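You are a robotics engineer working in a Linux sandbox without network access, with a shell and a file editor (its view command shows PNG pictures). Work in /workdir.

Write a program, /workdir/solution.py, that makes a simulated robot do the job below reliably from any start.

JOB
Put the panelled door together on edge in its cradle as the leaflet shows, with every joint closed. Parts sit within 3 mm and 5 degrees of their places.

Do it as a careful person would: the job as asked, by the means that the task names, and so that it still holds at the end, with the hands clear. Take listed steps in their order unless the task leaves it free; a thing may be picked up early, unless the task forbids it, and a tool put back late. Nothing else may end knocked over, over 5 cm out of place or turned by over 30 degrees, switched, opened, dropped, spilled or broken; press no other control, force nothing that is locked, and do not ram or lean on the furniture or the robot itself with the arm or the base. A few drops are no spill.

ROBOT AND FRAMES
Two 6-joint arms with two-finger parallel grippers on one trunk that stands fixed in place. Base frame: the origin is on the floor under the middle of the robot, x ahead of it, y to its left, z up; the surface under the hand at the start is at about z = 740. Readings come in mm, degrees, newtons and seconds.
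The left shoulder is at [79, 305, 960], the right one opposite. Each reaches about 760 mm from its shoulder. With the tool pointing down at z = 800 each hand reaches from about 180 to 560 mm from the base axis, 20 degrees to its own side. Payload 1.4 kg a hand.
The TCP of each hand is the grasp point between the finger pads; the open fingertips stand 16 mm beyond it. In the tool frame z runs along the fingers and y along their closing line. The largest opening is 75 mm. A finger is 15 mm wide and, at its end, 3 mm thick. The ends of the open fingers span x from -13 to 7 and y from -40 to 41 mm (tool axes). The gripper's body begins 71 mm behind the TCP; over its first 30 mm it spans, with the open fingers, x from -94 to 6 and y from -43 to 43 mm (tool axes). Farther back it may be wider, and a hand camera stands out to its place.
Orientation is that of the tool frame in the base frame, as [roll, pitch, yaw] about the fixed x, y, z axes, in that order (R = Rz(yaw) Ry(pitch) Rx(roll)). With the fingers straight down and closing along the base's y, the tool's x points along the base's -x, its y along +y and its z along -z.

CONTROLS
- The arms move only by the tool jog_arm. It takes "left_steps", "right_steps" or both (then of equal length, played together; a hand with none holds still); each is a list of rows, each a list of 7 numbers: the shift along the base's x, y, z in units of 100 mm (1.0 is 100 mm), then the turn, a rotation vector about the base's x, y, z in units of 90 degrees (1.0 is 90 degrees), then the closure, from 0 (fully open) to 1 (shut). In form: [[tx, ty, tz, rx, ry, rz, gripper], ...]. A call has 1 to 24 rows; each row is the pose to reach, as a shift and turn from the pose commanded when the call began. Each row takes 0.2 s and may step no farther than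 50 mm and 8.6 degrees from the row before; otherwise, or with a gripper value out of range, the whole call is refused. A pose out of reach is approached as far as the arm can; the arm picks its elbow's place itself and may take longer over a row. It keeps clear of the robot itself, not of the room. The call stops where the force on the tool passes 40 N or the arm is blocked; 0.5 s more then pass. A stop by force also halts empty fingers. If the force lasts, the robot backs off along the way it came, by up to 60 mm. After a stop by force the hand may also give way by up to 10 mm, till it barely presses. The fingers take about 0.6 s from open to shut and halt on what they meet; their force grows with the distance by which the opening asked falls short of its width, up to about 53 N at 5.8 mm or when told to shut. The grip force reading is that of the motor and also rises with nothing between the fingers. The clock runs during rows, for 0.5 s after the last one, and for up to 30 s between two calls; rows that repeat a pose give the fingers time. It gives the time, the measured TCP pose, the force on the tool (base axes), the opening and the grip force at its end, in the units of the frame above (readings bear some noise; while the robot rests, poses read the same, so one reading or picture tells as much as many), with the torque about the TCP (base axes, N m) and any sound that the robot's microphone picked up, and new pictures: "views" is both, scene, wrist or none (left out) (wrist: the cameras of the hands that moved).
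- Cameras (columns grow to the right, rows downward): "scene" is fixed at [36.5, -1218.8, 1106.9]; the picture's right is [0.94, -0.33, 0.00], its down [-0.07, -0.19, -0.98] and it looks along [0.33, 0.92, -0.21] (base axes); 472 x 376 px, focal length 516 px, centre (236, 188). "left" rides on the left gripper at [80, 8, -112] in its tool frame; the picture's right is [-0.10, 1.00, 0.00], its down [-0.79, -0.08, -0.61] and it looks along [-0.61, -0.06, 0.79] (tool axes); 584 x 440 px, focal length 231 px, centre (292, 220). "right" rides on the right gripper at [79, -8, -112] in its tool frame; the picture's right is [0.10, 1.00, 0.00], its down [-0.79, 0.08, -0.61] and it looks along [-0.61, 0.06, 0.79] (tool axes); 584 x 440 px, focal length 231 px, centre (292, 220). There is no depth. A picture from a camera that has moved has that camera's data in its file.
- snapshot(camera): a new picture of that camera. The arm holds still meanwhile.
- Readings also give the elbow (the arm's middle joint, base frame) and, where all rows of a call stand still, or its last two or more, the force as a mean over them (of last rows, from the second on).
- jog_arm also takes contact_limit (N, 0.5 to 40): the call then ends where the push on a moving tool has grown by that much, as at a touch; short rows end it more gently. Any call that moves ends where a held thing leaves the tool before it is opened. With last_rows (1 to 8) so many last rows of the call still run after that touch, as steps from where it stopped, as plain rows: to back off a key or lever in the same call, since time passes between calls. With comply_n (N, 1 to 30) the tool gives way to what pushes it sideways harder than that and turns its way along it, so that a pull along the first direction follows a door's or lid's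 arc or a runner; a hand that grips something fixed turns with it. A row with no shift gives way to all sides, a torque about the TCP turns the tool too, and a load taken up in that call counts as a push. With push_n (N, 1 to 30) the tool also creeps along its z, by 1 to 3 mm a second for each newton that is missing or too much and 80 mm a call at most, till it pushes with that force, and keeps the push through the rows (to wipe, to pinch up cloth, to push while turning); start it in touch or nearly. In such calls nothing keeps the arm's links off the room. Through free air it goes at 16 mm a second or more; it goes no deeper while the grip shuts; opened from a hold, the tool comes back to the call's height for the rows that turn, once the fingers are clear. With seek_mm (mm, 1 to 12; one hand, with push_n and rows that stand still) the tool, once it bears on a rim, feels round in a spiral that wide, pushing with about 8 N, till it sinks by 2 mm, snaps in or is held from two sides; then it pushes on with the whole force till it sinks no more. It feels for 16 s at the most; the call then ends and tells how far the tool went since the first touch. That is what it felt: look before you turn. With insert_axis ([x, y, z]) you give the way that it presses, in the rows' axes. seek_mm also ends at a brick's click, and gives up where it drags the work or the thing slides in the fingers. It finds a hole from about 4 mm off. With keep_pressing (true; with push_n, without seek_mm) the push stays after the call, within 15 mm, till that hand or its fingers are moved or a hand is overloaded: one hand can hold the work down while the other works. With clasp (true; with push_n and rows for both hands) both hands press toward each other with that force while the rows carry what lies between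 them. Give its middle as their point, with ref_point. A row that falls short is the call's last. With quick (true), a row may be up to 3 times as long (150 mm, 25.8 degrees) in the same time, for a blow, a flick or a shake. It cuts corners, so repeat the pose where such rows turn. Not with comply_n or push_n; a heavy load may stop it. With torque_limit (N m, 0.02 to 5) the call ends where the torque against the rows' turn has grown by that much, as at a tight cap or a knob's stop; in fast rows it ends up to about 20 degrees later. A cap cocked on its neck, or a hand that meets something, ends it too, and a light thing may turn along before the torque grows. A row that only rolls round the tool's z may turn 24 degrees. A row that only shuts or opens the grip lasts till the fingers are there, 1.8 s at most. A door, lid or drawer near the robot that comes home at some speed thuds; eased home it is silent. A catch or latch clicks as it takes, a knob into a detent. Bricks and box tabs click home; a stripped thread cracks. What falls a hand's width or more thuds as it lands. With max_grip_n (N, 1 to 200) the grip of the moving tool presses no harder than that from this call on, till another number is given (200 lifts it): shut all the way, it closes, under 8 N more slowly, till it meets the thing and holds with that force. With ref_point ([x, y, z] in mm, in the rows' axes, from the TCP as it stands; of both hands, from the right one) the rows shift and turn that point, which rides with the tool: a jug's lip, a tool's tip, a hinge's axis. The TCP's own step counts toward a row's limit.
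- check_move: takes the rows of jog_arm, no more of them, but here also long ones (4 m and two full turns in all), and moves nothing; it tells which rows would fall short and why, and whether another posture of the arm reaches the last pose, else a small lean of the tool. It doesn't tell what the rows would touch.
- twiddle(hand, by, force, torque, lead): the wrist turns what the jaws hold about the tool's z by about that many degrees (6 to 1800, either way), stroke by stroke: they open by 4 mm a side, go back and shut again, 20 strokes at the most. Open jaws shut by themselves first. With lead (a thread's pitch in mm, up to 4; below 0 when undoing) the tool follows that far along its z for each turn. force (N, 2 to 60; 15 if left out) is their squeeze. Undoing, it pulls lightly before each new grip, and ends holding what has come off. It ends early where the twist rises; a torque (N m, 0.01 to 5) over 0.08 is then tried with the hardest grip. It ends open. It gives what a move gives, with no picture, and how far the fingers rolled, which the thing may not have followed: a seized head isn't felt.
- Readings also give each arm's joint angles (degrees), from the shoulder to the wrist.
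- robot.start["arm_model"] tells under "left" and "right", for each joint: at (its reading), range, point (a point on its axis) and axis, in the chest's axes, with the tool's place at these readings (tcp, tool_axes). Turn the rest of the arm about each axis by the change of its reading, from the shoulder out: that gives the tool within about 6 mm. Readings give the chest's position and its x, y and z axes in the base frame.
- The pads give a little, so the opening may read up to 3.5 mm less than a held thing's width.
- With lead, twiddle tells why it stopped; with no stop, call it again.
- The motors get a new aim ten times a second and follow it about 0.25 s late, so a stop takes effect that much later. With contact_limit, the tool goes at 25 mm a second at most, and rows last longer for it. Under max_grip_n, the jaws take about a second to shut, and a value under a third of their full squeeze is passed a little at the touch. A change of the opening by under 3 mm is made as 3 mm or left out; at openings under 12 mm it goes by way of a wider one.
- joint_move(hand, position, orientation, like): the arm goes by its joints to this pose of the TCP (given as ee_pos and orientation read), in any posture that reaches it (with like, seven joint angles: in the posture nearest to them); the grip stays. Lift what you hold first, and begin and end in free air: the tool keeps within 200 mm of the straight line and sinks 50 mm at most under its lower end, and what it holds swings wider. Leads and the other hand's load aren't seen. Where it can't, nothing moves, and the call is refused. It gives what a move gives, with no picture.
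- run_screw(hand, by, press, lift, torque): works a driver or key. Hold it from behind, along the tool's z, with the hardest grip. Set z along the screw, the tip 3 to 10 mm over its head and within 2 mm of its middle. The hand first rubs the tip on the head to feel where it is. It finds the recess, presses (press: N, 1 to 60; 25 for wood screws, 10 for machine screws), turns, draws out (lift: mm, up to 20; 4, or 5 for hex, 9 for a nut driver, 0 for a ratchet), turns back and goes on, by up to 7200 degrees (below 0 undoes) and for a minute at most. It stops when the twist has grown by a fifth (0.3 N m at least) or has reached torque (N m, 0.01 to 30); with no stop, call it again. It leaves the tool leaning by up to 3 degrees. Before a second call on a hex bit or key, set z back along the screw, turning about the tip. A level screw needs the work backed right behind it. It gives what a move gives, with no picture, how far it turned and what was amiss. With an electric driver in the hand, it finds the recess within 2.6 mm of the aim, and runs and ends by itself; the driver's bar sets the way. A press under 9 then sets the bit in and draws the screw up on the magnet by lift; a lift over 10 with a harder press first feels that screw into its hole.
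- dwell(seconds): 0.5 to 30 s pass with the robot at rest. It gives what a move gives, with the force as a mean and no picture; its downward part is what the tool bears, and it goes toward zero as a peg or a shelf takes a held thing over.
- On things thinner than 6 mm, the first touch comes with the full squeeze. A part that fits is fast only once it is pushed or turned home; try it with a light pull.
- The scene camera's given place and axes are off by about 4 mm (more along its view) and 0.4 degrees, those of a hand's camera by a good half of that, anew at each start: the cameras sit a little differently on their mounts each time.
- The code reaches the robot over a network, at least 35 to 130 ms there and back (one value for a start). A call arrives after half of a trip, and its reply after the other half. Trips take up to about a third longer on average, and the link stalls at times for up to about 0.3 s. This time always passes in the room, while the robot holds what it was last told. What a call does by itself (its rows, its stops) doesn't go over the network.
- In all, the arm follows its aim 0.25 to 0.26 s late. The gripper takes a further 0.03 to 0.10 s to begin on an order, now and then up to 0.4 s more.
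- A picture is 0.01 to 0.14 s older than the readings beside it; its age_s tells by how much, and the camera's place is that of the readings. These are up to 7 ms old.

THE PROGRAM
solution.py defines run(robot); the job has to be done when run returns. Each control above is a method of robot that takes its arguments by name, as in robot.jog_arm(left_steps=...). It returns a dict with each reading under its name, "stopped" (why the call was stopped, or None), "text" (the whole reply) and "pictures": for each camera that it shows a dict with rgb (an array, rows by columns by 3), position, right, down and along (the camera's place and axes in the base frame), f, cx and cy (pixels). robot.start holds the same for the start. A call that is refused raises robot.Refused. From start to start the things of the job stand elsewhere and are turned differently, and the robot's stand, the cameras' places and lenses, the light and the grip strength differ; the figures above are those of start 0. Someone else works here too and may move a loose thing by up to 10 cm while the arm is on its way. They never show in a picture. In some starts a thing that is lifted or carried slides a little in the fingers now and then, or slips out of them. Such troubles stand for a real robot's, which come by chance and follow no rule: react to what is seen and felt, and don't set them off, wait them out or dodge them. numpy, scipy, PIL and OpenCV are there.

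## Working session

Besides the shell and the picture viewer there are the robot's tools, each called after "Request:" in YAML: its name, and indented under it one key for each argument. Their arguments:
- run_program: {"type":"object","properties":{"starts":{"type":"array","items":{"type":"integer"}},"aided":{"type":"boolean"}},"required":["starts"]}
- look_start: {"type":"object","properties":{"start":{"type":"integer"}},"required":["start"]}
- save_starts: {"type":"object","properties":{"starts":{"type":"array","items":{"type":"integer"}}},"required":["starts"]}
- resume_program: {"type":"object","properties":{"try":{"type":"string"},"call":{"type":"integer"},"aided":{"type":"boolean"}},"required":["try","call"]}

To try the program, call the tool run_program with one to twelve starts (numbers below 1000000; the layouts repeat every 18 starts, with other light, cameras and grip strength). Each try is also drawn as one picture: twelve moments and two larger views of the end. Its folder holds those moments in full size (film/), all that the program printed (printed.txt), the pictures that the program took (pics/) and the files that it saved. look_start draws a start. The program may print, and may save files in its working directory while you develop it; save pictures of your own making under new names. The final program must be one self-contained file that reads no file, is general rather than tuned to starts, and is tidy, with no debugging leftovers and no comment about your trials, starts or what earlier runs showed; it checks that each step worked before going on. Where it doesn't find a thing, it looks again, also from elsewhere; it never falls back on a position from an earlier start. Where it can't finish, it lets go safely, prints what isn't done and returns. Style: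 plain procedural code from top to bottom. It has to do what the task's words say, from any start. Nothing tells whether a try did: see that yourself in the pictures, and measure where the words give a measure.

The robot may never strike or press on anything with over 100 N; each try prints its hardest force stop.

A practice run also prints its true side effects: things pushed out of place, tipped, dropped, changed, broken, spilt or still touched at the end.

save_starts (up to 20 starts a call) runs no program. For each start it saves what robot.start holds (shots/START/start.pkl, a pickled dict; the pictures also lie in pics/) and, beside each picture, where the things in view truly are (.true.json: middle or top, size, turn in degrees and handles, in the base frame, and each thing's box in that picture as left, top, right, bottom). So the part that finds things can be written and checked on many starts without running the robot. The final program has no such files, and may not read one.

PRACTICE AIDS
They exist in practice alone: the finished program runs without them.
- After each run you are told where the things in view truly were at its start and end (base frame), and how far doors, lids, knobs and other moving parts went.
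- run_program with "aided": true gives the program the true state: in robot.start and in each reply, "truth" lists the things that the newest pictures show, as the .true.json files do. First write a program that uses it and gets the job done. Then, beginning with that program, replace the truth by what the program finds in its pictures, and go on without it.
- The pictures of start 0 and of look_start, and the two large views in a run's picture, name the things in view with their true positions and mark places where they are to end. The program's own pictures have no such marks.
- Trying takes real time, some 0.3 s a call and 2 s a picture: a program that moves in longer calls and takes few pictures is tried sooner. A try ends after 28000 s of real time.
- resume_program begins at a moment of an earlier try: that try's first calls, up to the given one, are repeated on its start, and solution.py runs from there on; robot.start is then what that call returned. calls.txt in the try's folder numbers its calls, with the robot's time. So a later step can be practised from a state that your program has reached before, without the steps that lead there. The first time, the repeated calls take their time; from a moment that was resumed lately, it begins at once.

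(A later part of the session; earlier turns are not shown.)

```bash
cd /workdir; cat src/e_find.py
```

```text
# ---------------------------------------------------------------- finding things, and following them

CELL = 3.0
GRID = np.stack(np.meshgrid(np.arange(120, 840, CELL), np.arange(-600, 760, CELL), [TABLE]), -1)[:, :, 0]
POOR_FIT = {"cradle": 0.4, "bottom stile": 0.36, "top stile": 0.36, "rail": 0.28, "muntin": 0.28, "panel": 0.22,
            "holder": 0.3, "leaflet": 0.15}
SHAPES = {  # stuff, height, width, length, yaws, least score, least quality, the things that have this footprint
    "cradle": ("wood", 12, 80, 340, range(-24, 25, 4), 0.45, 0.56, ("cradle",)),
    "stile": ("wood", 35, 20, 280, range(0, 180, 3), 0.62, 0.58, STILES),
    "holder": ("wood", 24, 96, 130, range(-90, 90, 6), 0.6, 0.5, ("holder",)),
    "stick": ("wood", 19, 34, 172, range(0, 180, 5), 0.65, 0.33, STICKS),
    "leaflet": ("paper", 40, 40, 420, range(-28, 29, 4), 0.45, 0.4, ("leaflet",)),
}
SURVEY = ((245, 430, 12, 5), (310, 330, 0, 30), (340, 130, -10, 42), (260, 150, -10, 6))


def blank_view(S, hand):
    arm = S.arms[hand]
    return {**arm.lens, "hand": hand, "mask": gripper_mask(hand, arm.width, arm.lens["shape"]), "fellow": arm_bodies(S, OTHER[hand])}


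def take_view(S, hand):
    """A new picture, with the arm's posture at that moment."""
    picture = S.robot.snapshot(camera=hand)["pictures"][hand]
    note_posture(S, hand, ik(hand, camera_pose(picture) @ inv(S.arms[hand].mount)))
    rgb = np.asarray(picture["rgb"], np.float32)
    return {**blank_view(S, hand), "rgb": rgb, "light": (rgb / 255) ** GAMMA}


def stuff_maps(S, view):
    """How much each pixel looks like wood and like paper, judged against the green table top."""
    rgb = cv2.GaussianBlur(view["rgb"], (0, 0), 0.6)
    redness = (rgb[..., 0] - rgb[..., 1]) / (rgb.sum(-1) + 30)
    X = apply(inv(camera_state(S, view)[0]), GRID[40:-40:3, 35:-40:3])
    values, seen = sample(view, np.dstack([redness, rgb]), X)
    values = values[seen] if seen.sum() > 30 else np.dstack([redness, rgb]).reshape(-1, 4)
    red, _, _, blue = np.median(values[values[:, 0] <= np.percentile(values[:, 0], 55)], 0)
    wood = np.clip((redness - red) / max(-red, 0.03) / 0.35 - 1.6, 0, 1)
    paper = np.clip(rgb[..., 2] / blue / 0.25 - 5, 0, 1) * np.clip((rgb[..., 2] / (rgb[..., 0] + 1) - 0.66) / 0.08, 0, 1)
    paper = cv2.morphologyEx(paper * wood, cv2.MORPH_CLOSE, np.ones((9, 9), np.uint8))
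    return {"wood": wood.astype(np.float32), "paper": paper.astype(np.float32)}


def footprints(S, view, stuff, height):
    """For each cell of the table, whether that stuff shows over it both low and high; a half where it is hidden."""
    if stuff not in view:
        view.update(stuff_maps(S, view))
    C = camera_state(S, view)[0]
    X = apply(inv(C), GRID + np.multiply.outer((1, height), EZ)[:, None, None])
    values, seen = sample(view, view[stuff], X)
    seen &= (GRID[..., 0] - STAND[1]) * (C[2, 3] - STAND[5]) > (STAND[1] - C[0, 3]) * (STAND[5] - TABLE)
    cells = np.where(seen & (np.abs(X[..., :2]).max(-1) < 1.5 * X[..., 2]), values, np.float32(0.5)).min(0)
    for name in [name for name, thing in S.things.items() if not thing.hand and name not in S.missing | {"leaflet"}]:
        model = MODELS[KINDS[name]]
        corners = np.stack(np.meshgrid(*zip(model["low"][0] - 3, model["high"][0] + 3)), -1).reshape(-1, 3)
        outline = (apply(where(S, name), corners) - GRID[0, 0])[:, :2] / CELL
        cv2.fillConvexPoly(cells, cv2.convexHull(np.round(outline).astype(np.int32)), 0)
    return cells


def rectangles(cells, width, length, yaws, shaded):
    """Poses on the table, best first, where a rectangle (width along x) is filled and its margins are free.

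    With shaded, one long side may be filled too, since the thing hides the table there."""
    w, h = round(width / CELL), round(length / CELL)
    middle, found = np.array(cells.shape[1::-1]) / 2, []
    for yaw in yaws:
        R = rot(yaw * EZ)[:2, :2]
        size = (np.abs(R.T) @ middle * 2).astype(int) + (w, h)
        sums = cv2.integral(cv2.warpAffine(cells, np.c_[R, middle - R @ size / 2], tuple(size.tolist()), borderValue=0.5,
                                           flags=cv2.INTER_LINEAR | cv2.WARP_INVERSE_MAP), sdepth=cv2.CV_32F)

        def mean(x0, x1, y0, y1):
            a, b, c, d = (sums[y + 5:y - h - 6, x + 5:x - w - 6] for y in (y0, y1) for x in (x0, x1))
            return (a + d - b - c) / ((x1 - x0) * (y1 - y0))

        sides, ends = (mean(-5, -1, 0, h), mean(w + 1, w + 5, 0, h)), (mean(0, w, -5, -1), mean(0, w, h + 1, h + 5))
        score = mean(0, w, 0, h) - (np.minimum(*sides) * 0.7 if shaded else sum(sides) * 0.45) - 0.35 * sum(ends)
        peaks = np.argwhere((score > 0.42) & (score == cv2.dilate(score, np.ones((9, 9), np.uint8))))[:20]
        found += [(score[i, j], yaw, GRID[0, 0, :2] + CELL * (middle + R @ ((j + 4.5 + w / 2, i + 4.5 + h / 2) - size / 2)))
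                  for i, j in peaks]
    kept = []
    for score, yaw, place in sorted(found, key=lambda f: -f[0]):
        if all(np.any(np.abs(apply(inv(T), (*place, TABLE))[:2]) > (width / 2 + 10, length / 2)) for _, T in kept):
            kept.append((score, pose(rot(yaw * EZ), (*place, TABLE))))
    return kept[:4]


def groove_shade(S, view, name, face):
    """How much darker the middle line of a part's narrow face is than its flanks; NaN if the view doesn't tell."""
    model, C = MODELS[KINDS[name]], camera_state(S, view)[0]
    half, T = model["high"][0], inv(C) @ where(S, name)
    along = np.cross(EX, face)
    X = apply(T, face * half + np.linspace(-0.9, 0.9, 30)[:, None] * along * half + np.array([0, -6.6, 6.6])[:, None, None] * EX)
    values, seen = sample(view, view["light"], X)
    uv = project(view, X)
    step = uv[0, -1] - uv[0, 0]
    apart = np.abs((uv[1] - uv[2]) @ (step[1], -step[0])) / np.linalg.norm(step)
    clear = cast(scene_from(S, view, C), X[0] / X[0, :, 2:])[0] > X[0, :, 2] - 1
    use = seen.all(0) & clear & (apart > 3.2)
    if use.sum() < 8:
        return np.nan
    shade = np.log(values[:, use].sum(-1) + 0.01)
    return np.median(np.minimum(shade[1], shade[2]) - shade[0])


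def guess(S, view, places):
    """Fits things that a view shows near these poses. Gives the quality of the fit, and the state with them in it."""
    trial = fork(S)
    trial.things = {name: thing for name, thing in S.things.items() if name not in S.missing}
    (first, T), *others = places.items()
    C, rows = camera_state(S, view)
    centre, ray = pose(None, T[:3, 3]), T[:3, 3] - C[:3, 3]
    rows = adjoint(inv(centre)) @ rows
    rows[:3] -= np.outer(ray / ray[2], rows[2])
    rows[3:5] = 0
    define(trial, first, T, (5, 5, 0.15, 0.1, 0.1, 3), adjoint(centre) @ rows)
    for name, T in others:
        define(trial, name, T, (0.7, 0.7, 0.2, 0.4, 0.4, 0.4), thing_state(trial, first)[1])
    trial.x, trial.P, seen = fit(trial, view, list(places), 20)
    count = sum(n for n, _ in seen.values())
    return sum(n * quality for n, quality in seen.values()) / (count + 6), trial


def layouts(S, shape, name, T):
    """Poses of the things that make a footprint at T, turned as little as may be from how they were."""
    rest = {"stile": pose(None, 18 * EZ), "leaflet": pose(rot(30 * EY), -20 * EX),
            "stick": pose(rot(90 * EX) @ rot(90 * EZ), 10 * EZ)}.get(shape, pose())
    if name in S.things and (T @ rest)[:3, 1] @ where(S, name)[:3, 1] < 0:
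        T = T @ pose(rot(180 * EZ))
    standing = {panel: T @ slot for panel, slot in SLOTS.items() if panel in S.in_holder}
    return {name: T @ rest, **(standing if shape == "holder" else {})}


def discover(S, view):
    """Searches a picture for the things that are missing. Doubtful finds are kept as hints."""
    for shape, (stuff, height, width, length, yaws, least_score, least_quality, names) in SHAPES.items():
        if not (S.missing - S.fallen) & set(names):
            continue
        for score, T in rectangles(footprints(S, view, stuff, height), width, length, yaws, shape in ("holder", "leaflet")):
            wanted = {KINDS[name]: name for name in names[::-1] if name in S.missing - S.fallen}
            found = [(*guess(S, view, layouts(S, shape, name, T)), name) for name in wanted.values()]
            for quality, trial, name in sorted(found, key=lambda f: -f[0]):
                upright = name not in STILES or (groove_shade(trial, view, name, EZ) - 0.25) * (1 if name == STILES[0] else -1) > 0
                if upright and score > least_score - S.lenience and quality > least_quality - S.lenience / 2:
                    S.things, S.x, S.P = {**S.things, **trial.things}, trial.x, trial.P
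                    S.missing, S.unsure = S.missing - set(trial.things), S.unsure | ({name} & set(STICKS))
                    S.left_end = max(S.left_end, corners(S, name)[:, 1].max() + 80 * (name != "leaflet"))
                    S.front = min(S.front, corners(S, name)[:, 0].min())
                    break
                if quality > least_quality - 0.1:
                    S.hints.append((score + quality - least_quality, set(names), corners(trial, name)))


def refit(S, view, name, moves, sigma):
    """Tries a thing at other places, moved in its own axes, and keeps one that fits the picture clearly better."""
    least = max(view["seen"].get(name, (0, 0))[1], POOR_FIT[KINDS[name]] + 0.06) + 0.06
    found = []
    for M in moves:
        trial = fork(S)
        trial.things[name] = SimpleNamespace(T=S.things[name].T @ M, hand=S.things[name].hand)
        loosen(trial, name, sigma, where(trial, name))
        trial.x, trial.P, seen = fit(trial, view, [name], 20)
        count, quality = seen.get(name, (0, 0))
        found.append((count * (quality - least), (count, quality), trial))
    gain, seen, trial = max(found, key=lambda f: f[0])
    if gain > 2:
        S.things, S.x, S.P, view["seen"][name] = trial.things, trial.x, trial.P, seen
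        view["lost"].pop(name, None)


def check_grip(S, view, name):
    """Finds a held part anew if it has slid in the fingers. A panel doesn't show that edge on, or deep in its grooves."""
    G, eye = grip_of(S, name), (inv(where(S, name)) @ camera_state(S, view)[0])[:3, 3]
    if name in PANELS and (abs(eye[0]) < 0.4 * np.linalg.norm(eye) or np.all(np.abs(offset(S, name, foot_of(name))) < (6, 8, 100))):
        return
    closing, along = np.abs(G[:3, 1]).round(), EY if name in STILES else EZ
    shifts = [s * along for s in (-24, -12, 0, 12, 24)] + [s * np.cross(closing, along) for s in (-10, 10)]
    turns = [turned(pose(), angle * closing, G[:3, 3]) for angle in (-25, -16, -8, 8, 16, 25)]
    refit(S, view, name, [*pose(None, np.array(shifts)), *turns], np.r_[4 - 3.8 * closing, 0.3 + 3 * closing])


def stand_panels(S):
    """Takes the panels to stand in their slots, where they may lean a little."""
    for panel in sorted(S.in_holder - S.missing):
        T, rows = thing_state(S, "holder")
        define(S, panel, T @ SLOTS[panel], (0.3, 0.5, 0.2, 0.1, 0.9, 0.2), rows, frame=T @ shifted(SLOTS[panel], -70 * EZ))


def follow(S, view):
    """Fits the known things to a view, but for those that aren't where they should be. Tells how well that went."""
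    view["seen"], view["lost"] = {}, {}
    for _ in range(3):
        names = [name for name in S.things if name not in {*S.missing, *view["lost"], "leaflet"}]
        x, P, seen = fit(S, view, names) if names else (S.x, S.P, {})
        lost = {name: count for name, (count, quality) in seen.items() if count > 14 and quality < POOR_FIT[KINDS[name]]}
        view["lost"].update(lost)
        if not lost:
            S.x, S.P, view["seen"] = x, P, seen
            break
    return sum(count * (quality - 0.2) for count, quality in view["seen"].values())


def look(S, hand):
    """Takes a picture, fits the known things to it and searches it for the missing ones.

    The view tells how well each thing was seen, and which were not where they should be."""
    view = take_view(S, hand)
    for name, thing in S.things.items():
        if thing.hand:
            loosen(S, name, (0.4, 0.05, 0.4, 0.15, 0.5, 0.15), hand_pose(S, thing.hand))
        elif name != "cradle" and name not in S.done:
            loosen(S, name, (0.15, 0.15, 0.03, 0.02, 0.02, 0.05))
    stand_panels(S)
    trial, anew = fork(S), dict(view)
    merit = follow(S, view)
    if "cradle" in view["lost"] or len(view["lost"]) > 1:
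        trial.P[ARM_AT[hand], ARM_AT[hand]] += (0.3 * ARM_SIGMA) ** 2
        if follow(trial, anew) > 1.2 * merit + 15 and len(anew["lost"]) < len(view["lost"]):
            S.x, S.P, view = trial.x, trial.P, anew
    if not S.done and ("cradle" in view["lost"] or view["seen"].get("cradle", (0, 1))[1] < 0.75):
        refit(S, view, "cradle", pose(None, np.outer((-28, -14, -6, 6, 14, 28), EY)), (1, 3, 0.1, 0.1, 0.1, 0.4))
    for name in {arm.holds for arm in S.arms.values()} - {None}:
        if name in view["lost"] or view["seen"].get(name, (0, 1))[1] < POOR_FIT[KINDS[name]] + 0.25:
            check_grip(S, view, name)
    for name in {*SEATS, "holder"} - S.in_holder:
        if view["lost"].get(name, 0) > 30 and name not in S.done and not S.things[name].hand:
            S.missing = S.missing | {name} | (S.in_holder if name == "holder" else set())
    discover(S, view)
    stand_panels(S)
    return view


def park(S, hand):
    """Takes a hand aside, if there is a way. After a stop its commanded pose is only roughly known, and is set anew there."""
    arm, q = S.arms[hand], solve(S, hand, tool((235, SIDE[hand] * 490, 1020), SIDE[hand] * 48, 15))
    with suppress(NoWay):
        if np.abs(q - arm.q).max() > 5:
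            travel(S, hand, q)
        if arm.adrift:
            T = fk(hand, arm.aim)
            angles = Rot.from_matrix(T[:3, :3]).as_euler("xyz", degrees=True)
            take_readings(S, S.robot.joint_move(hand=hand, position=T[:3, 3].tolist(), orientation=angles.tolist()))
            arm.adrift = False


def park_both(S):
    for hand in ("left", "right", "left"):
        park(S, hand)


def viewpoints(S, hand, points, near, far, faces=None, avoid=()):
    """Postures from which the hand's camera sees these points, best first, with their costs."""
    arm, rng, n = S.arms[hand], np.random.default_rng(S.looks), 12000
    S.looks += 1
    R = Rot.from_euler("ZYZ", rng.uniform((-130, 75, -100), (130, 180, 100), (n, 3)), degrees=True).as_matrix()
    ray = np.c_[rng.uniform((-0.7, -0.75), (0.7, -0.2), (n, 2)), np.ones(n)]
    distance, centre = rng.uniform(near, far, n), points.mean(0)
    T = pose(R, centre - (R @ apply(arm.mount, ray * (distance / np.linalg.norm(ray, axis=1))[:, None])[..., None])[..., 0])
    Q = solve(S, hand, T)
    good = (leeway(Q) > 7) & (T[:, 2, 3] > TABLE + 50)
    if not good.any():
        return []
    Q, C, distance = Q[good], T[good] @ arm.mount, distance[good]
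    view = blank_view(S, hand)
    X = apply(inv(C), points)
    seen = sample(view, np.zeros(view["mask"].shape, np.float32), X)[1] & (np.abs(X[..., :2]).max(-1) < X[..., 2])
    toward = (C[:, :3, 3] - centre) / distance[:, None]
    cost = distance / 70 + np.linalg.norm((Q - arm.q) * JOINT_WEIGHT, axis=1) / 70
    if faces is not None:
        cost += 8 * (1 - (toward @ faces.T).max(1))
    boxes, balls, found = obstacles(S, hand, extra=avoid), carried_balls(S, hand), []
    order = np.argsort(cost + 8 * (1 - seen.mean(1)))
    order = order[clearance(S, hand, Q[order], balls[balls[:, 3] > 20], boxes) > 24][:300]
    rooms = ((k, clearance(S, hand, Q[k], balls, boxes)[0]) for k in order)
    for k, room in islice(((k, room) for k, room in rooms if room > 24), 50):
        clear = cast(scene_from(S, view, C[k]), X[k] / X[k, :, 2:])[0] > X[k, :, 2] - 4
        found.append((cost[k] + 8 * (1 - np.mean(seen[k] & clear)) + max(45 - room, 0) / 25, hand, Q[k]))
    return sorted(found, key=lambda f: f[0])


def go_look(S, hands, points, near, far, faces=None, avoid=()):
    """Looks at the points with the hand that sees them best."""
    options = sorted((option for hand in hands for option in viewpoints(S, hand, points, near, far, faces, avoid)),
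                     key=lambda option: option[0])
    for _, hand, q in options[:4]:
        try:
            travel(S, hand, q)
        except NoWay:
            continue
        return look(S, hand)
    raise NoWay("there is no place to look from")


def corners(S, name):
    model = MODELS[KINDS[name]]
    return apply(where(S, name), np.stack(np.meshgrid(*zip(model["low"][0], model["high"][0])), -1).reshape(-1, 3))


def follow_hints(S):
    """Takes a closer look at what may have been missing things."""
    visited = []
    for _, names, points in sorted(S.hints, key=lambda hint: -hint[0]):
        taken = visited + [where(S, name)[:3, 3] for name in S.things if name not in S.missing]
        if S.missing & names and len(visited) < 6 and all(np.linalg.norm(points.mean(0) - p) > 50 for p in taken):
            visited.append(points.mean(0))
            with suppress(NoWay):
                go_look(S, HANDS, points, 240, 400, EZ[None])
    S.hints = []


def survey(S):
    """Looks over the table with both hands till all things are found, each time from elsewhere and less strictly."""
    for S.lenience, shift in ((0, 0), (0.05, 70), (0.1, -30)):
        park_both(S)
        shift += 7 * len(S.failures) % 25
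        for hand in HANDS:
            for x, y, yaw, tilt in SURVEY:
                T = tool((x + shift / 2, SIDE[hand] * (y + shift), 1015), SIDE[hand] * (yaw + shift / 4), tilt + abs(shift) / 8)
                with suppress(NoWay):
                    travel(S, hand, solve(S, hand, T))
                    look(S, hand)
            park(S, hand)
        follow_hints(S)
        if not S.missing:
            break
    S.missing, S.lenience = S.missing - {"leaflet"}, 0
    if S.missing:
        raise Trouble("I can't find the " + " and the ".join(sorted(S.missing)))


def find_missing(S):
    """Looks for the things that are missing, first around their last places."""
    for near in (0, 200, 280, 340, 0):
        for name in [name for name in KINDS if name in S.things]:
            if name in S.missing & S.fallen and not near:
                track_down(S, name)
            if name in S.missing - S.fallen - set(PANELS) and near:
                around = np.array([(x, y, 0) for x in (-70, 70) for y in (-70, 70)])
                points = (corners(S, name)[:, None] + around).reshape(-1, 3)
                with suppress(NoWay):
                    go_look(S, HANDS, np.maximum(points, (0, -np.inf, TABLE)), near, near + 120, EZ[None])
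        follow_hints(S)
        if near > 300:
            S.fallen = S.fallen | (S.missing & set(S.things) & set(SEATS) - S.in_holder)
    if S.missing:
        survey(S)


def inspect(S, name):
    """Looks at a lying part from the side to find its groove. Tells how much more it looks like a muntin than a rail."""
    model, face, over = (RAILS[0], -EY, FLIPS[1]) if name in STICKS else (name, EZ * BOTH[STILES.index(name)], FLIPS[2])
    for attempt in range(5):
        find_missing(S)
        side = where(S, name)[:3, :3] @ face
        view = go_look(S, HANDS, corners(S, name), 150, 260, 0.7 * np.array([EZ + side, EZ - side]))
        if name in view["lost"]:
            continue
        T, rows = thing_state(S, name)
        if (camera_state(S, view)[0][:3, 3] - T[:3, 3]) @ T[:3, :3] @ face < 0:
            T = T @ over
        bare = SimpleNamespace(**{**vars(S), "missing": S.missing | set(STICKS if name in STICKS else [name])})
        (grooved, trial), (plain, _) = (guess(bare, view, {model: T @ flip}) for flip in (pose(), over))
        as_muntin = guess(bare, view, {"muntin": T})[0] if name in STICKS else 0
        shade = groove_shade(trial, view, model, face)
        if max(as_muntin, grooved, plain) > 0.42 - attempt / 25 and np.isfinite(shade):
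            define(S, name, T @ over if shade < 0.2 else T, np.array([1, 1, 0, 0, 0, 0.3]) + 0.5 * (name in S.fallen), rows)
            return as_muntin - max(grooved, plain) + min(shade, 0.2)
    raise Trouble(f"I can't make out the {name}")


def swap(S, a, b):
    """Exchanges the names of two things."""
    order = np.arange(STATES)
    order[THING_AT[a]], order[THING_AT[b]] = THING_AT[b], THING_AT[a]
    S.x, S.P, S.things[a], S.things[b] = S.x[order], S.P[np.ix_(order, order)], S.things[b], S.things[a]
    S.missing, S.fallen = ({{a: b, b: a}.get(name, name) for name in names} for names in (S.missing, S.fallen))


def sort_sticks(S):
    """Finds what is missing. Of the sticks that are newly found, tells the muntin from the rails and how these lie."""
    find_missing(S)
    for _ in range(4):
        names, likeness = sorted(S.unsure), {}
        for name in names * (names != ["muntin"]):
            likeness[name] = inspect(S, name)
        if "muntin" in likeness:
            swap(S, max(likeness, key=likeness.get), "muntin")
        S.unsure = S.unsure - set(names)
        find_missing(S)
```

```bash
cd /workdir; cat src/e_lost.py src/f_grasp.py
```

```text
# ---------------------------------------------------------------- finding parts that may lie anyhow

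VOXEL = 5.0
SIDES = np.array([(-0.6, 0, 0.8), (0.1, 0.65, 0.75), (0.1, -0.65, 0.75), (0.3, 0, 0.95)])


def add_clues(S, view):
    """Marks a view's pixels: 1 for wood on the table that no known thing explains, -2 for the bare table."""
    v, u = np.indices(view["mask"].shape)[:, ::2, ::2]
    view["scene"] = scene_from(S, view, view["camera"])
    depth, thing, _ = cast(view["scene"], np.c_[(np.c_[u.ravel(), v.ravel()] - view["centre"]) / view["f"], np.ones(u.size)])
    depth, table = (cv2.resize(np.float32(a).reshape(u.shape), view["mask"].shape[::-1], interpolation=cv2.INTER_NEAREST)
                    for a in (np.minimum(depth, 3000), thing == len(view["scene"]) - 1))
    bare = table * cv2.erode(np.uint8((view["wood"] < 0.1) & ~view["mask"]), np.ones((3, 3), np.uint8))
    top = cv2.fillConvexPoly(0 * table, cv2.convexHull(np.int32(np.argwhere(bare)[:, ::-1])), 1) if bare.any() else 0
    view["clues"] = np.dstack([cv2.erode(table * top, np.ones((7, 7), np.uint8)) * view["wood"] - 2 * bare, depth])


def clues_at(views, points):
    """How much the views speak for something unknown at these points."""
    total = 0
    for view in views:
        X = apply(inv(view["camera"]), points)
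        values, seen = sample(view, view["clues"], X)
        total += values[..., 0] * (seen & (values[..., 1] > X[..., 2] - 5))
    return total


def inner_points(kind):
    half = np.maximum(MODELS[kind]["high"][0] - 3, 0)
    return np.stack(np.meshgrid(*map(np.linspace, -half, half, np.ceil(half / 9).astype(int) + 1)), -1).reshape(-1, 3)


def even_steps(kind):
    """Shifts and turns that each move a part's corners by about a millimetre."""
    half = MODELS[kind]["high"][0]
    return np.r_[1, 1, 1, 50 / np.hypot(np.roll(half, 1), np.roll(half, 2))]


def rough_poses(views, kind, boxes, centre, radius):
    """Poses of a part, best first, that fill what the views leave unexplained around a place."""
    rng, inner, low = np.random.default_rng(len(views)), inner_points(kind), np.r_[centre[:2] - radius, TABLE - 1.5 * VOXEL]
    grid = low + VOXEL * np.moveaxis(np.indices((int(2 * radius / VOXEL),) * 2 + (48,)), 0, -1)
    volume = clues_at(views, grid) - (grid[..., 2] - TABLE) / 300
    some = volume > -3
    volume[some] -= 5 * np.concatenate([box_distances(boxes, part).min(-1) < -2.6 for part in np.array_split(grid[some], 99)])

    def filled(T):
        cells = np.round((apply(T, inner) - low) / VOXEL).astype(int)
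        return volume.ravel()[np.ravel_multi_index(np.moveaxis(cells, -1, 0), volume.shape, "clip")].mean(-1)

    weight = np.maximum(volume.ravel() + 0.3, 0.0) ** 3 + 1e-9
    places = grid.reshape(-1, 3)[rng.choice(volume.size, 30000, p=weight / weight.sum())]
    T = pose(Rot.random(len(places), random_state=len(views)).as_matrix(), places)
    T = T[np.argsort(-filled(T))[:600]]
    for step in np.geomspace(9, 1, 18):
        moves = step * even_steps(kind) * rng.normal(size=(8 * len(T), 6))
        moves[:len(T)] = 0
        T = T @ pose(Rot.from_rotvec(moves[:, 3:], degrees=True).as_matrix(), moves[:, :3]).reshape(8, -1, 4, 4)
        T = T[filled(T).argmax(0), np.arange(T.shape[1])]
    return T[np.argsort(-filled(T))]


def distinct(kind, poses, apart, count):
    """The first poses of a part whose corners differ by so much."""
    points, kept = np.outer(BOTH, MODELS[kind]["high"][0]), []
    for T in poses:
        alike = apply(T @ np.array(SAME_LOOK[kind]), points)
        if len(kept) < count and all(np.abs(alike - apply(other, points)).max((1, 2)).min() > apart for other in kept):
            kept.append(T)
    return kept


def fit_views(views, kind, T, reach):
    """Fits a part near a pose to the edges in several views. Gives its pose and the quality of each edge point."""
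    sigma, found = reach / 3.5 * even_steps(kind), []
    for view in views:
        seen = inv(view["camera"]) @ T
        edges = visible_edges(view, [(MODELS[kind], seen)] + view["scene"], [0], 7.0)
        if len(edges["uv"]):
            found.append((*edge_profiles(view, edges, reach), edge_jacobian(view, edges) @ adjoint(seen) * sigma))
    if not found:
        return T, np.zeros(0)
    change, _, quality = align(*(np.concatenate(a) for a in zip(*found)), np.zeros(6), reach ** 2 // 6, reach)
    return T @ twist(change * sigma), quality


def best_pose(S, views, name, centre, radius, guesses):
    """The pose in which a part best explains the views while it rests on something, and the quality of that fit."""
    kind, known = KINDS[name], fork(S)
    known.things = {other: thing for other, thing in S.things.items() if other not in S.missing | {name}}
    boxes = as_boxes([(FIXTURES, pose())] + [(MODELS[KINDS[other]], where(S, other)) for other in known.things])
    for view in views:
        add_clues(known, view)
    poses = guesses + distinct(kind, rough_poses(views, kind, boxes, centre, radius), 8, 50)
    for reach, count in ((14, 16), (8, 4), (4, 1)):
        found = []
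        for T in poses:
            T, quality = fit_views(views, kind, T, reach)
            astray = max(abs(gap(part_balls(name, T), pose(), boxes)) - 4, 0)
            merit = np.sum(quality - 0.22) + 12 * clues_at(views, apply(T, inner_points(kind))).mean() - 3 * astray
            found.append((merit, quality.sum() / (len(quality) + 20), T))
        found.sort(key=lambda f: -f[0])
        poses = distinct(kind, [T for _, _, T in found], 2, count)
        poses += [poses[0] @ flip for flip in FLIPS[1:]]
    return found[0][2], found[0][1]


def glances(S, points, near, far, sides):
    """Views of the points from these sides, as far as a hand gets there."""
    views = []
    for side in sides:
        with suppress(NoWay):
            view = go_look(S, HANDS, points, near, far, side[None])
            views.append({**view, **stuff_maps(S, view), "camera": camera_state(S, view)[0]})
    return views


def track_down(S, name):
    """Looks for a part from several sides, first around its last place, then farther, and closely at what may be it."""
    centre, model = np.r_[where(S, name)[:2, 3], TABLE + 10], MODELS[KINDS[name]]
    for radius in (230, 330, 450):
        zone = centre + 0.3 * radius * np.array([(x, y, 0) for x in range(-2, 3) for y in range(-2, 3)])
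        views = glances(S, zone, radius, radius + 170, SIDES)
        guesses = [seat(S, name)] + [where(S, "holder") @ slot for slot in SLOTS.values() if name in PANELS]
        for closer in (SIDES[1:3], SIDES[::3], []) if views else ():
            T, quality = best_pose(S, views, name, centre, radius, guesses)
            if len(guesses) > 1 + 2 * (name in PANELS) and np.abs(T - guesses[-1])[:3, 3].max() < 6 and quality > POOR_FIT[KINDS[name]] + 0.1:
                define(S, name, T, np.r_[1.5, 1.5, 1, 0.7 * even_steps(KINDS[name])[3:]], frame=T)
                S.missing, S.unsure = S.missing - {name}, S.unsure | ({name} - set(PANELS))
                if name in PANELS and np.linalg.norm(T[:3, 3] - guesses[1 + PANELS.index(name)][:3, 3]) < 7:
                    S.in_holder, S.fallen = S.in_holder | {name}, S.fallen - {name}
                return
            guesses.append(T)
            views += glances(S, apply(T, inner_points(KINDS[name])[::3]), 170, 300, closer)


# ---------------------------------------------------------------- choosing grasps

FLIPS = [pose(rot(180 * axis)) for axis in (0 * EZ, EZ, EY, EX)]
SAME_LOOK = {"bottom stile": FLIPS[:2], "top stile": FLIPS[:2], "rail": FLIPS[::2], "muntin": FLIPS, "panel": FLIPS}
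DEPTH = {"bottom stile": 22, "top stile": 18, "rail": 18, "muntin": 18, "panel": 144}
LEAN = {"bottom stile": 16}
HANDOVER_COST = 3.0
SEATS = {"bottom stile": pose(None, (0, 0, 30)), "first rail": pose(None, (0, 122, 117)),
         "second rail": FLIPS[1] @ pose(None, (0, 122, 117)), "muntin": pose(None, (0, 0, 117)),
         "first panel": pose(None, (0, 60, 117)), "second panel": pose(None, (0, -60, 117)),
         "top stile": pose(None, (0, 0, 204))}


def seat(S, name):
    return where(S, "cradle") @ SEATS[name]


def foot_of(name):
    """The middle of a part's lower end."""
    return MODELS[KINDS[name]]["low"].min(0) * EZ


def backed(T, distance):
    return T @ pose(None, (0, 0, -distance))


def withdrawn(kind, T):
    """Where a hand goes that has let go of a part in the door."""
    return backed(T, 28) if kind in ("rail", "muntin") else shifted(backed(T, 15), 30 * EZ)


@cache
def grasp_list(kind):
    """Tool poses in a part's frame, and how little each is liked."""
    if kind == "panel":
        found = [(tool((0, y, z), yaw, tilt), abs(y) / 40 + abs(52 - z) / 30 + abs(tilt - 20) / 80)
                 for yaw in (90, -90) for tilt in range(-90, 101, 5) for y in range(-40, 41, 10) for z in (66, 52, 36, 15)]
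    elif kind in ("rail", "muntin"):
        found = [(pose(rot(yaw * EZ)) @ tool((7 - np.dot((11, 16), rot(tilt * EZ)[:2, 0]), 0, z), 0, tilt),
                  abs(z + 15) / 30 + abs(tilt - 68) / 20)
                 for yaw in (0, 180) for tilt in range(45, 101, 5) for z in range(-45, 58, 14)]
    else:
        found = [(tool((0, y, z), yaw, tilt), abs(y) / 25 + abs(tilt) / 25 + z / 20)
                 for yaw in (90, -90) for tilt in range(-30, 81, 5) for y in range(-108, 109, 18) for z in (3, 10)]
    G, dislike = np.array([G for G, _ in found]), np.array([cost for _, cost in found])
    fits = gap(hand_balls(GRIP_WIDTH[kind] + 12), G, as_boxes([(MODELS[kind], pose())])) > 3
    return G[fits], dislike[fits]


def awkward(S, hand, T):
    """A cost for each run of tool poses that grows near the joints' limits and the stand; infinite beyond the limits."""
    Q = solve(S, hand, T)
    room, apart = leeway(Q).min(-1), gap(hand_balls(0)[:15], fk(hand, Q), as_boxes([(blocks([STAND]), pose())])).min(-1)
    return np.where(room > 2, np.maximum(18 - room, 0) ** 2 / 50 + np.maximum(20 - apart, 0) / 2, np.inf)


def clumsy(S, hand, T):
    """A cost for each tool pose that grows as the arm nears a singular posture, where it follows badly."""
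    J = jacobian(hand, solve(S, hand, T), T[:, :3, 3]) * np.repeat((0.0573, 0.1), 3)[:, None]
    return (np.maximum(0.032 - np.linalg.svd(J, compute_uv=False)[:, -1], 0) / 0.01) ** 2


def crowded(T, boxes):
    """An infinite cost for each tool pose where the gripper's bulk has no room."""
    balls = hand_balls(0)
    return np.where(gap(balls[balls[:, 3] > 5], T, boxes) > 2, 0, np.inf) if len(T) else 0


def shunned(S, name, hand, T):
    """A cost for each tool pose that is like one where this hand has failed with this part."""
    return sum(3 * np.exp(-np.linalg.norm(turn_of(T @ inv(failed)), axis=-1) / 18 - np.linalg.norm((T - failed)[..., :3, 3], axis=-1) / 80)
               for part, failer, failed in S.failures if (part, failer) == (name, hand))


def pick_poses(T):
    return np.stack([T, backed(T, 22), backed(T, 45), shifted(T, 30 * EZ)], -3)


def all_grasps(kind):
    """The grasps under each flip of the part, and how little each is liked."""
    G, dislike = grasp_list(kind)
    return np.concatenate([flip @ G for flip in SAME_LOOK[kind]]), np.tile(dislike, len(SAME_LOOK[kind]))


@cache
def odd_grasps(kind):
    """Grasps that only serve to pick up a fallen part: from any side, shallow ones too, or by a panel's raised field."""
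    if kind == "panel":
        G = np.array([flip @ tool((-21, 0, z), 0, 90) for flip in FLIPS for z in range(-24, 25, 8)])
        return G, np.abs(G[:, 2, 3]) / 4 + 8
    G, dislike = all_grasps(kind)
    G, dislike = (G[::3], dislike[::3]) if kind in STILES else (G, dislike)
    rolls = pose(np.array([rot(angle * (EY if kind in STILES else EZ)) for angle in (0, 90, 180, 270)]))
    return (np.concatenate([roll @ backed(G, less) for less in (0, 7) for roll in rolls]),
            np.concatenate([dislike + less for less in (0, 7) for _ in rolls]))


def pick_grasps(S, name):
    lists = [all_grasps(KINDS[name])] + [odd_grasps(KINDS[name])] * (name in S.fallen)
    return map(np.concatenate, zip(*lists))


def opening_for(S, name, G):
    """How far the fingers open for these grasps; less for a fallen part, which may lie near to others."""
    return np.minimum(width_in(KINDS[name], G) + (12 if name in S.fallen and not S.things[name].hand else 18), 75)


def takings(S, name, hand, poses, opening):
    """The cost of each tool pose for picking a part up, and a test of whether the hand has room for it."""
    poses, boxes, opening = pick_poses(poses), obstacles(S), np.broadcast_to(opening, len(poses))

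    @cache
    def has_room(k):
        return np.all(clearance(S, hand, solve(S, hand, poses[k, :3]), hand_balls(round(opening[k])), boxes) > (0.5, 3, 6))

    cost = awkward(S, hand, poses) + shunned(S, name, hand, poses[:, 0])
    cost[np.isfinite(cost)] += crowded(poses[np.isfinite(cost), 0], boxes)
    return cost, has_room


def puttings(S, name, hand, G):
    """The cost of each grasp at the part's seat, and how far over the seat each has to let go (None: no room at all)."""
    kind, goal = KINDS[name], seat(S, name)
    boxes, balls = obstacles(S, skip=name), hand_balls(GRIP_WIDTH[kind] + 10)
    ups = np.linspace(0, DEPTH[kind], 13 if kind == "panel" else 3)
    highest = ups[5] if kind == "panel" else 0

    @cache
    def height(k):
        T = shifted(goal @ G[k], ups[:, None] * EZ)
        Q = solve(S, hand, np.array([*T, *withdrawn(kind, T)]))
        going, leaving = ((leeway(Q) > 2) & (clearance(S, hand, Q, balls, boxes) > 5)).reshape(2, -1)
        return next((up for n, up in enumerate(ups) if up <= highest and going[n:].all() and leaving[n]), None)

    entry = turned(shifted(goal, (DEPTH[kind] + 10) * EZ), -LEAN.get(kind, 0) * EY, apply(goal, foot_of(name)) + DEPTH[kind] * EZ)
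    poses = np.stack([shifted(goal, highest * EZ) @ G, shifted(goal, (DEPTH[kind] + 6) * EZ) @ G, shifted(entry, 18 * EZ) @ G], 1)
    cost = awkward(S, hand, poses) + shunned(S, name, hand, goal @ G)
    some = np.isfinite(cost)
    cost[some] += clumsy(S, hand, poses[some, 1]) + crowded(poses[some, 0], boxes)
    return cost, height


def cheapest(cost, test, count):
    """Indices of the lowest costs that pass the test."""
    order = (np.unravel_index(k, cost.shape) for k in np.argsort(cost, None)[:min(500, np.isfinite(cost).sum())])
    return list(islice((index for index in order if test(*index)), count))


def stage(cost, hand, grasp, flip=pose(), height=0.0, place=None, then=None):
    """A hand's hold on a part. Either the part is passed on at a place, or it is flipped and let go at a height."""
    return SimpleNamespace(cost=cost, hand=hand, grasp=grasp, flip=flip, height=height, place=place, then=then)


@cache
def meeting_places():
    points = np.random.default_rng(0).uniform((230, -120, 950), (470, 120, 1270), (5000, 3))
    return pose(Rot.random(len(points), random_state=0).as_matrix(), points)


def passes(S, name, gives, gets, count):
    """The best ways to pass a part on, from one of the first holds to one of the second."""
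    if not gives or not gets:
        return []
    giver, getter, places, kind = gives[0].hand, gets[0].hand, meeting_places(), KINDS[name]
    gives = gives[::len(gives) // 60 + 1]

    def strained(hold):
        room = np.minimum(*(leeway(ik(hold.hand, places @ backed(hold.grasp, distance))) for distance in (0, 60)))
        cost = hold.cost + shunned(S, name, hold.hand, places @ hold.grasp)
        return cost + np.where(room > 9, np.maximum(32 - room, 0) ** 2 / 250, np.inf)

    exposed = (places[:, 2, 3] - 950) / 300 + np.maximum(S.front + 10 - places[:, 0, 3], 0) / 20
    giving = np.array([strained(give) + exposed for give in gives])
    getting = np.array([strained(get) for get in gets])
    balls, boxes = hand_balls(GRIP_WIDTH[kind] + 18), obstacles(S, skip=name)
    bodies = [(gripper_body(min(width_in(kind, give.grasp) + 18, 75)), give.grasp) for give in gives]
    apart = np.array([gap(balls, np.array([get.grasp for get in gets]), as_boxes([body])) for body in bodies])
    place = np.array([(costs + getting).argmin(1) for costs in giving])
    cost = np.take_along_axis(giving, place, 1) + getting[np.arange(len(gets)), place]
    cost += HANDOVER_COST + np.where(apart > 6, np.maximum(22 - apart, 0) / 8, np.inf)

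    def has_space(i, j):
        Q, R = (solve(S, hold.hand, np.array([backed(places[place[i, j]] @ hold.grasp, d) for d in (0, 30, 60)]))
                for hold in (gives[i], gets[j]))
        return (min(leeway(Q).min(), leeway(R).min()) > 5
                and clearance(S, giver, Q, np.vstack([balls, part_balls(name, inv(gives[i].grasp))]), boxes).min() > 30
                and clearance(S, getter, R, balls, boxes).min() > 30
                and clearance(S, getter, R, balls, as_boxes(arm_bodies(S, giver, Q[0])[1:])).min() > 30
                and clearance(S, giver, Q, balls, as_boxes(arm_bodies(S, getter, R[0])[1:])).min() > 30)

    cost[cost > cost.min(1, keepdims=True) + (np.inf if count == 1 else 1e-6)] = np.inf
    return [stage(cost[i, j], giver, gives[i].grasp, place=places[place[i, j]], then=gets[j])
            for i, j in cheapest(cost, has_space, count)]


def plan_part(S, name):
    """The first hold of the best way to bring a part to its seat, in one hand or passed on once or twice."""
    kind, holder = KINDS[name], S.things[name].hand
    flips = SAME_LOOK[kind]
    G, dislike = grasp_list(kind)
    first, first_dislike = (grip_of(S, name)[None], np.zeros(1)) if holder else pick_grasps(S, name)
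    plans, takes, puts, proper = [], {}, {}, width_in(kind, first[0]) == GRIP_WIDTH[kind]
    for hand in HANDS:
        put_cost, height = puttings(S, name, hand, G)
        puts[hand] = sorted((stage(put_cost[k] + dislike[k] + height(k) / 25, hand, flip @ G[k], flip, height(k))
                             for k, in cheapest(put_cost + dislike, lambda k: height(k) is not None, 60) for flip in flips),
                            key=lambda put: put.cost)[:100]
        if holder:
            takes[hand] = [stage(0.0, hand, first[0])] * (hand == holder)
            put_cost, height = puttings(S, name, hand, inv(np.array(flips)) @ first[0])
            plans += [stage(put_cost[k] + height(k) / 25, hand, first[0], flips[k], height(k))
                      for k, in cheapest(put_cost, lambda k: hand == holder and proper and height(k) is not None, 4)]
            continue
        take_cost, has_room = takings(S, name, hand, where(S, name) @ first, opening_for(S, name, first))
        takes[hand] = [stage(take_cost[k] + first_dislike[k] / 4, hand, first[k]) for k, in cheapest(take_cost, has_room, 120)]
        cost = (take_cost + first_dislike)[:len(flips) * len(G)].reshape(len(flips), -1) + put_cost
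        plans += [stage(cost[f, k] + height(k) / 25, hand, flips[f] @ G[k], flips[f], height(k))
                  for f, k in cheapest(cost, lambda f, k: height(k) is not None and has_room(f * len(G) + k), 12)]
    if min((plan.cost for plan in plans), default=np.inf) > HANDOVER_COST + 1:
        plans += [plan for hand in HANDS for plan in passes(S, name, takes[hand], puts[OTHER[hand]], 1)]
    if not plans:
        for hand in HANDS:
            middle = [stage(cost / 4, OTHER[hand], grasp) for grasp, cost in zip(*all_grasps(kind))]
            middle = [middle[k] for k in np.random.default_rng(0).permutation(len(middle))[:240]]
            onward = [plan for k in range(0, 240, 48) for plan in passes(S, name, middle[k:k + 48], puts[hand] if takes[hand] else [], 12)]
            plans += passes(S, name, takes[hand], onward, 1)
    return min(plans, key=lambda plan: plan.cost, default=None)
```

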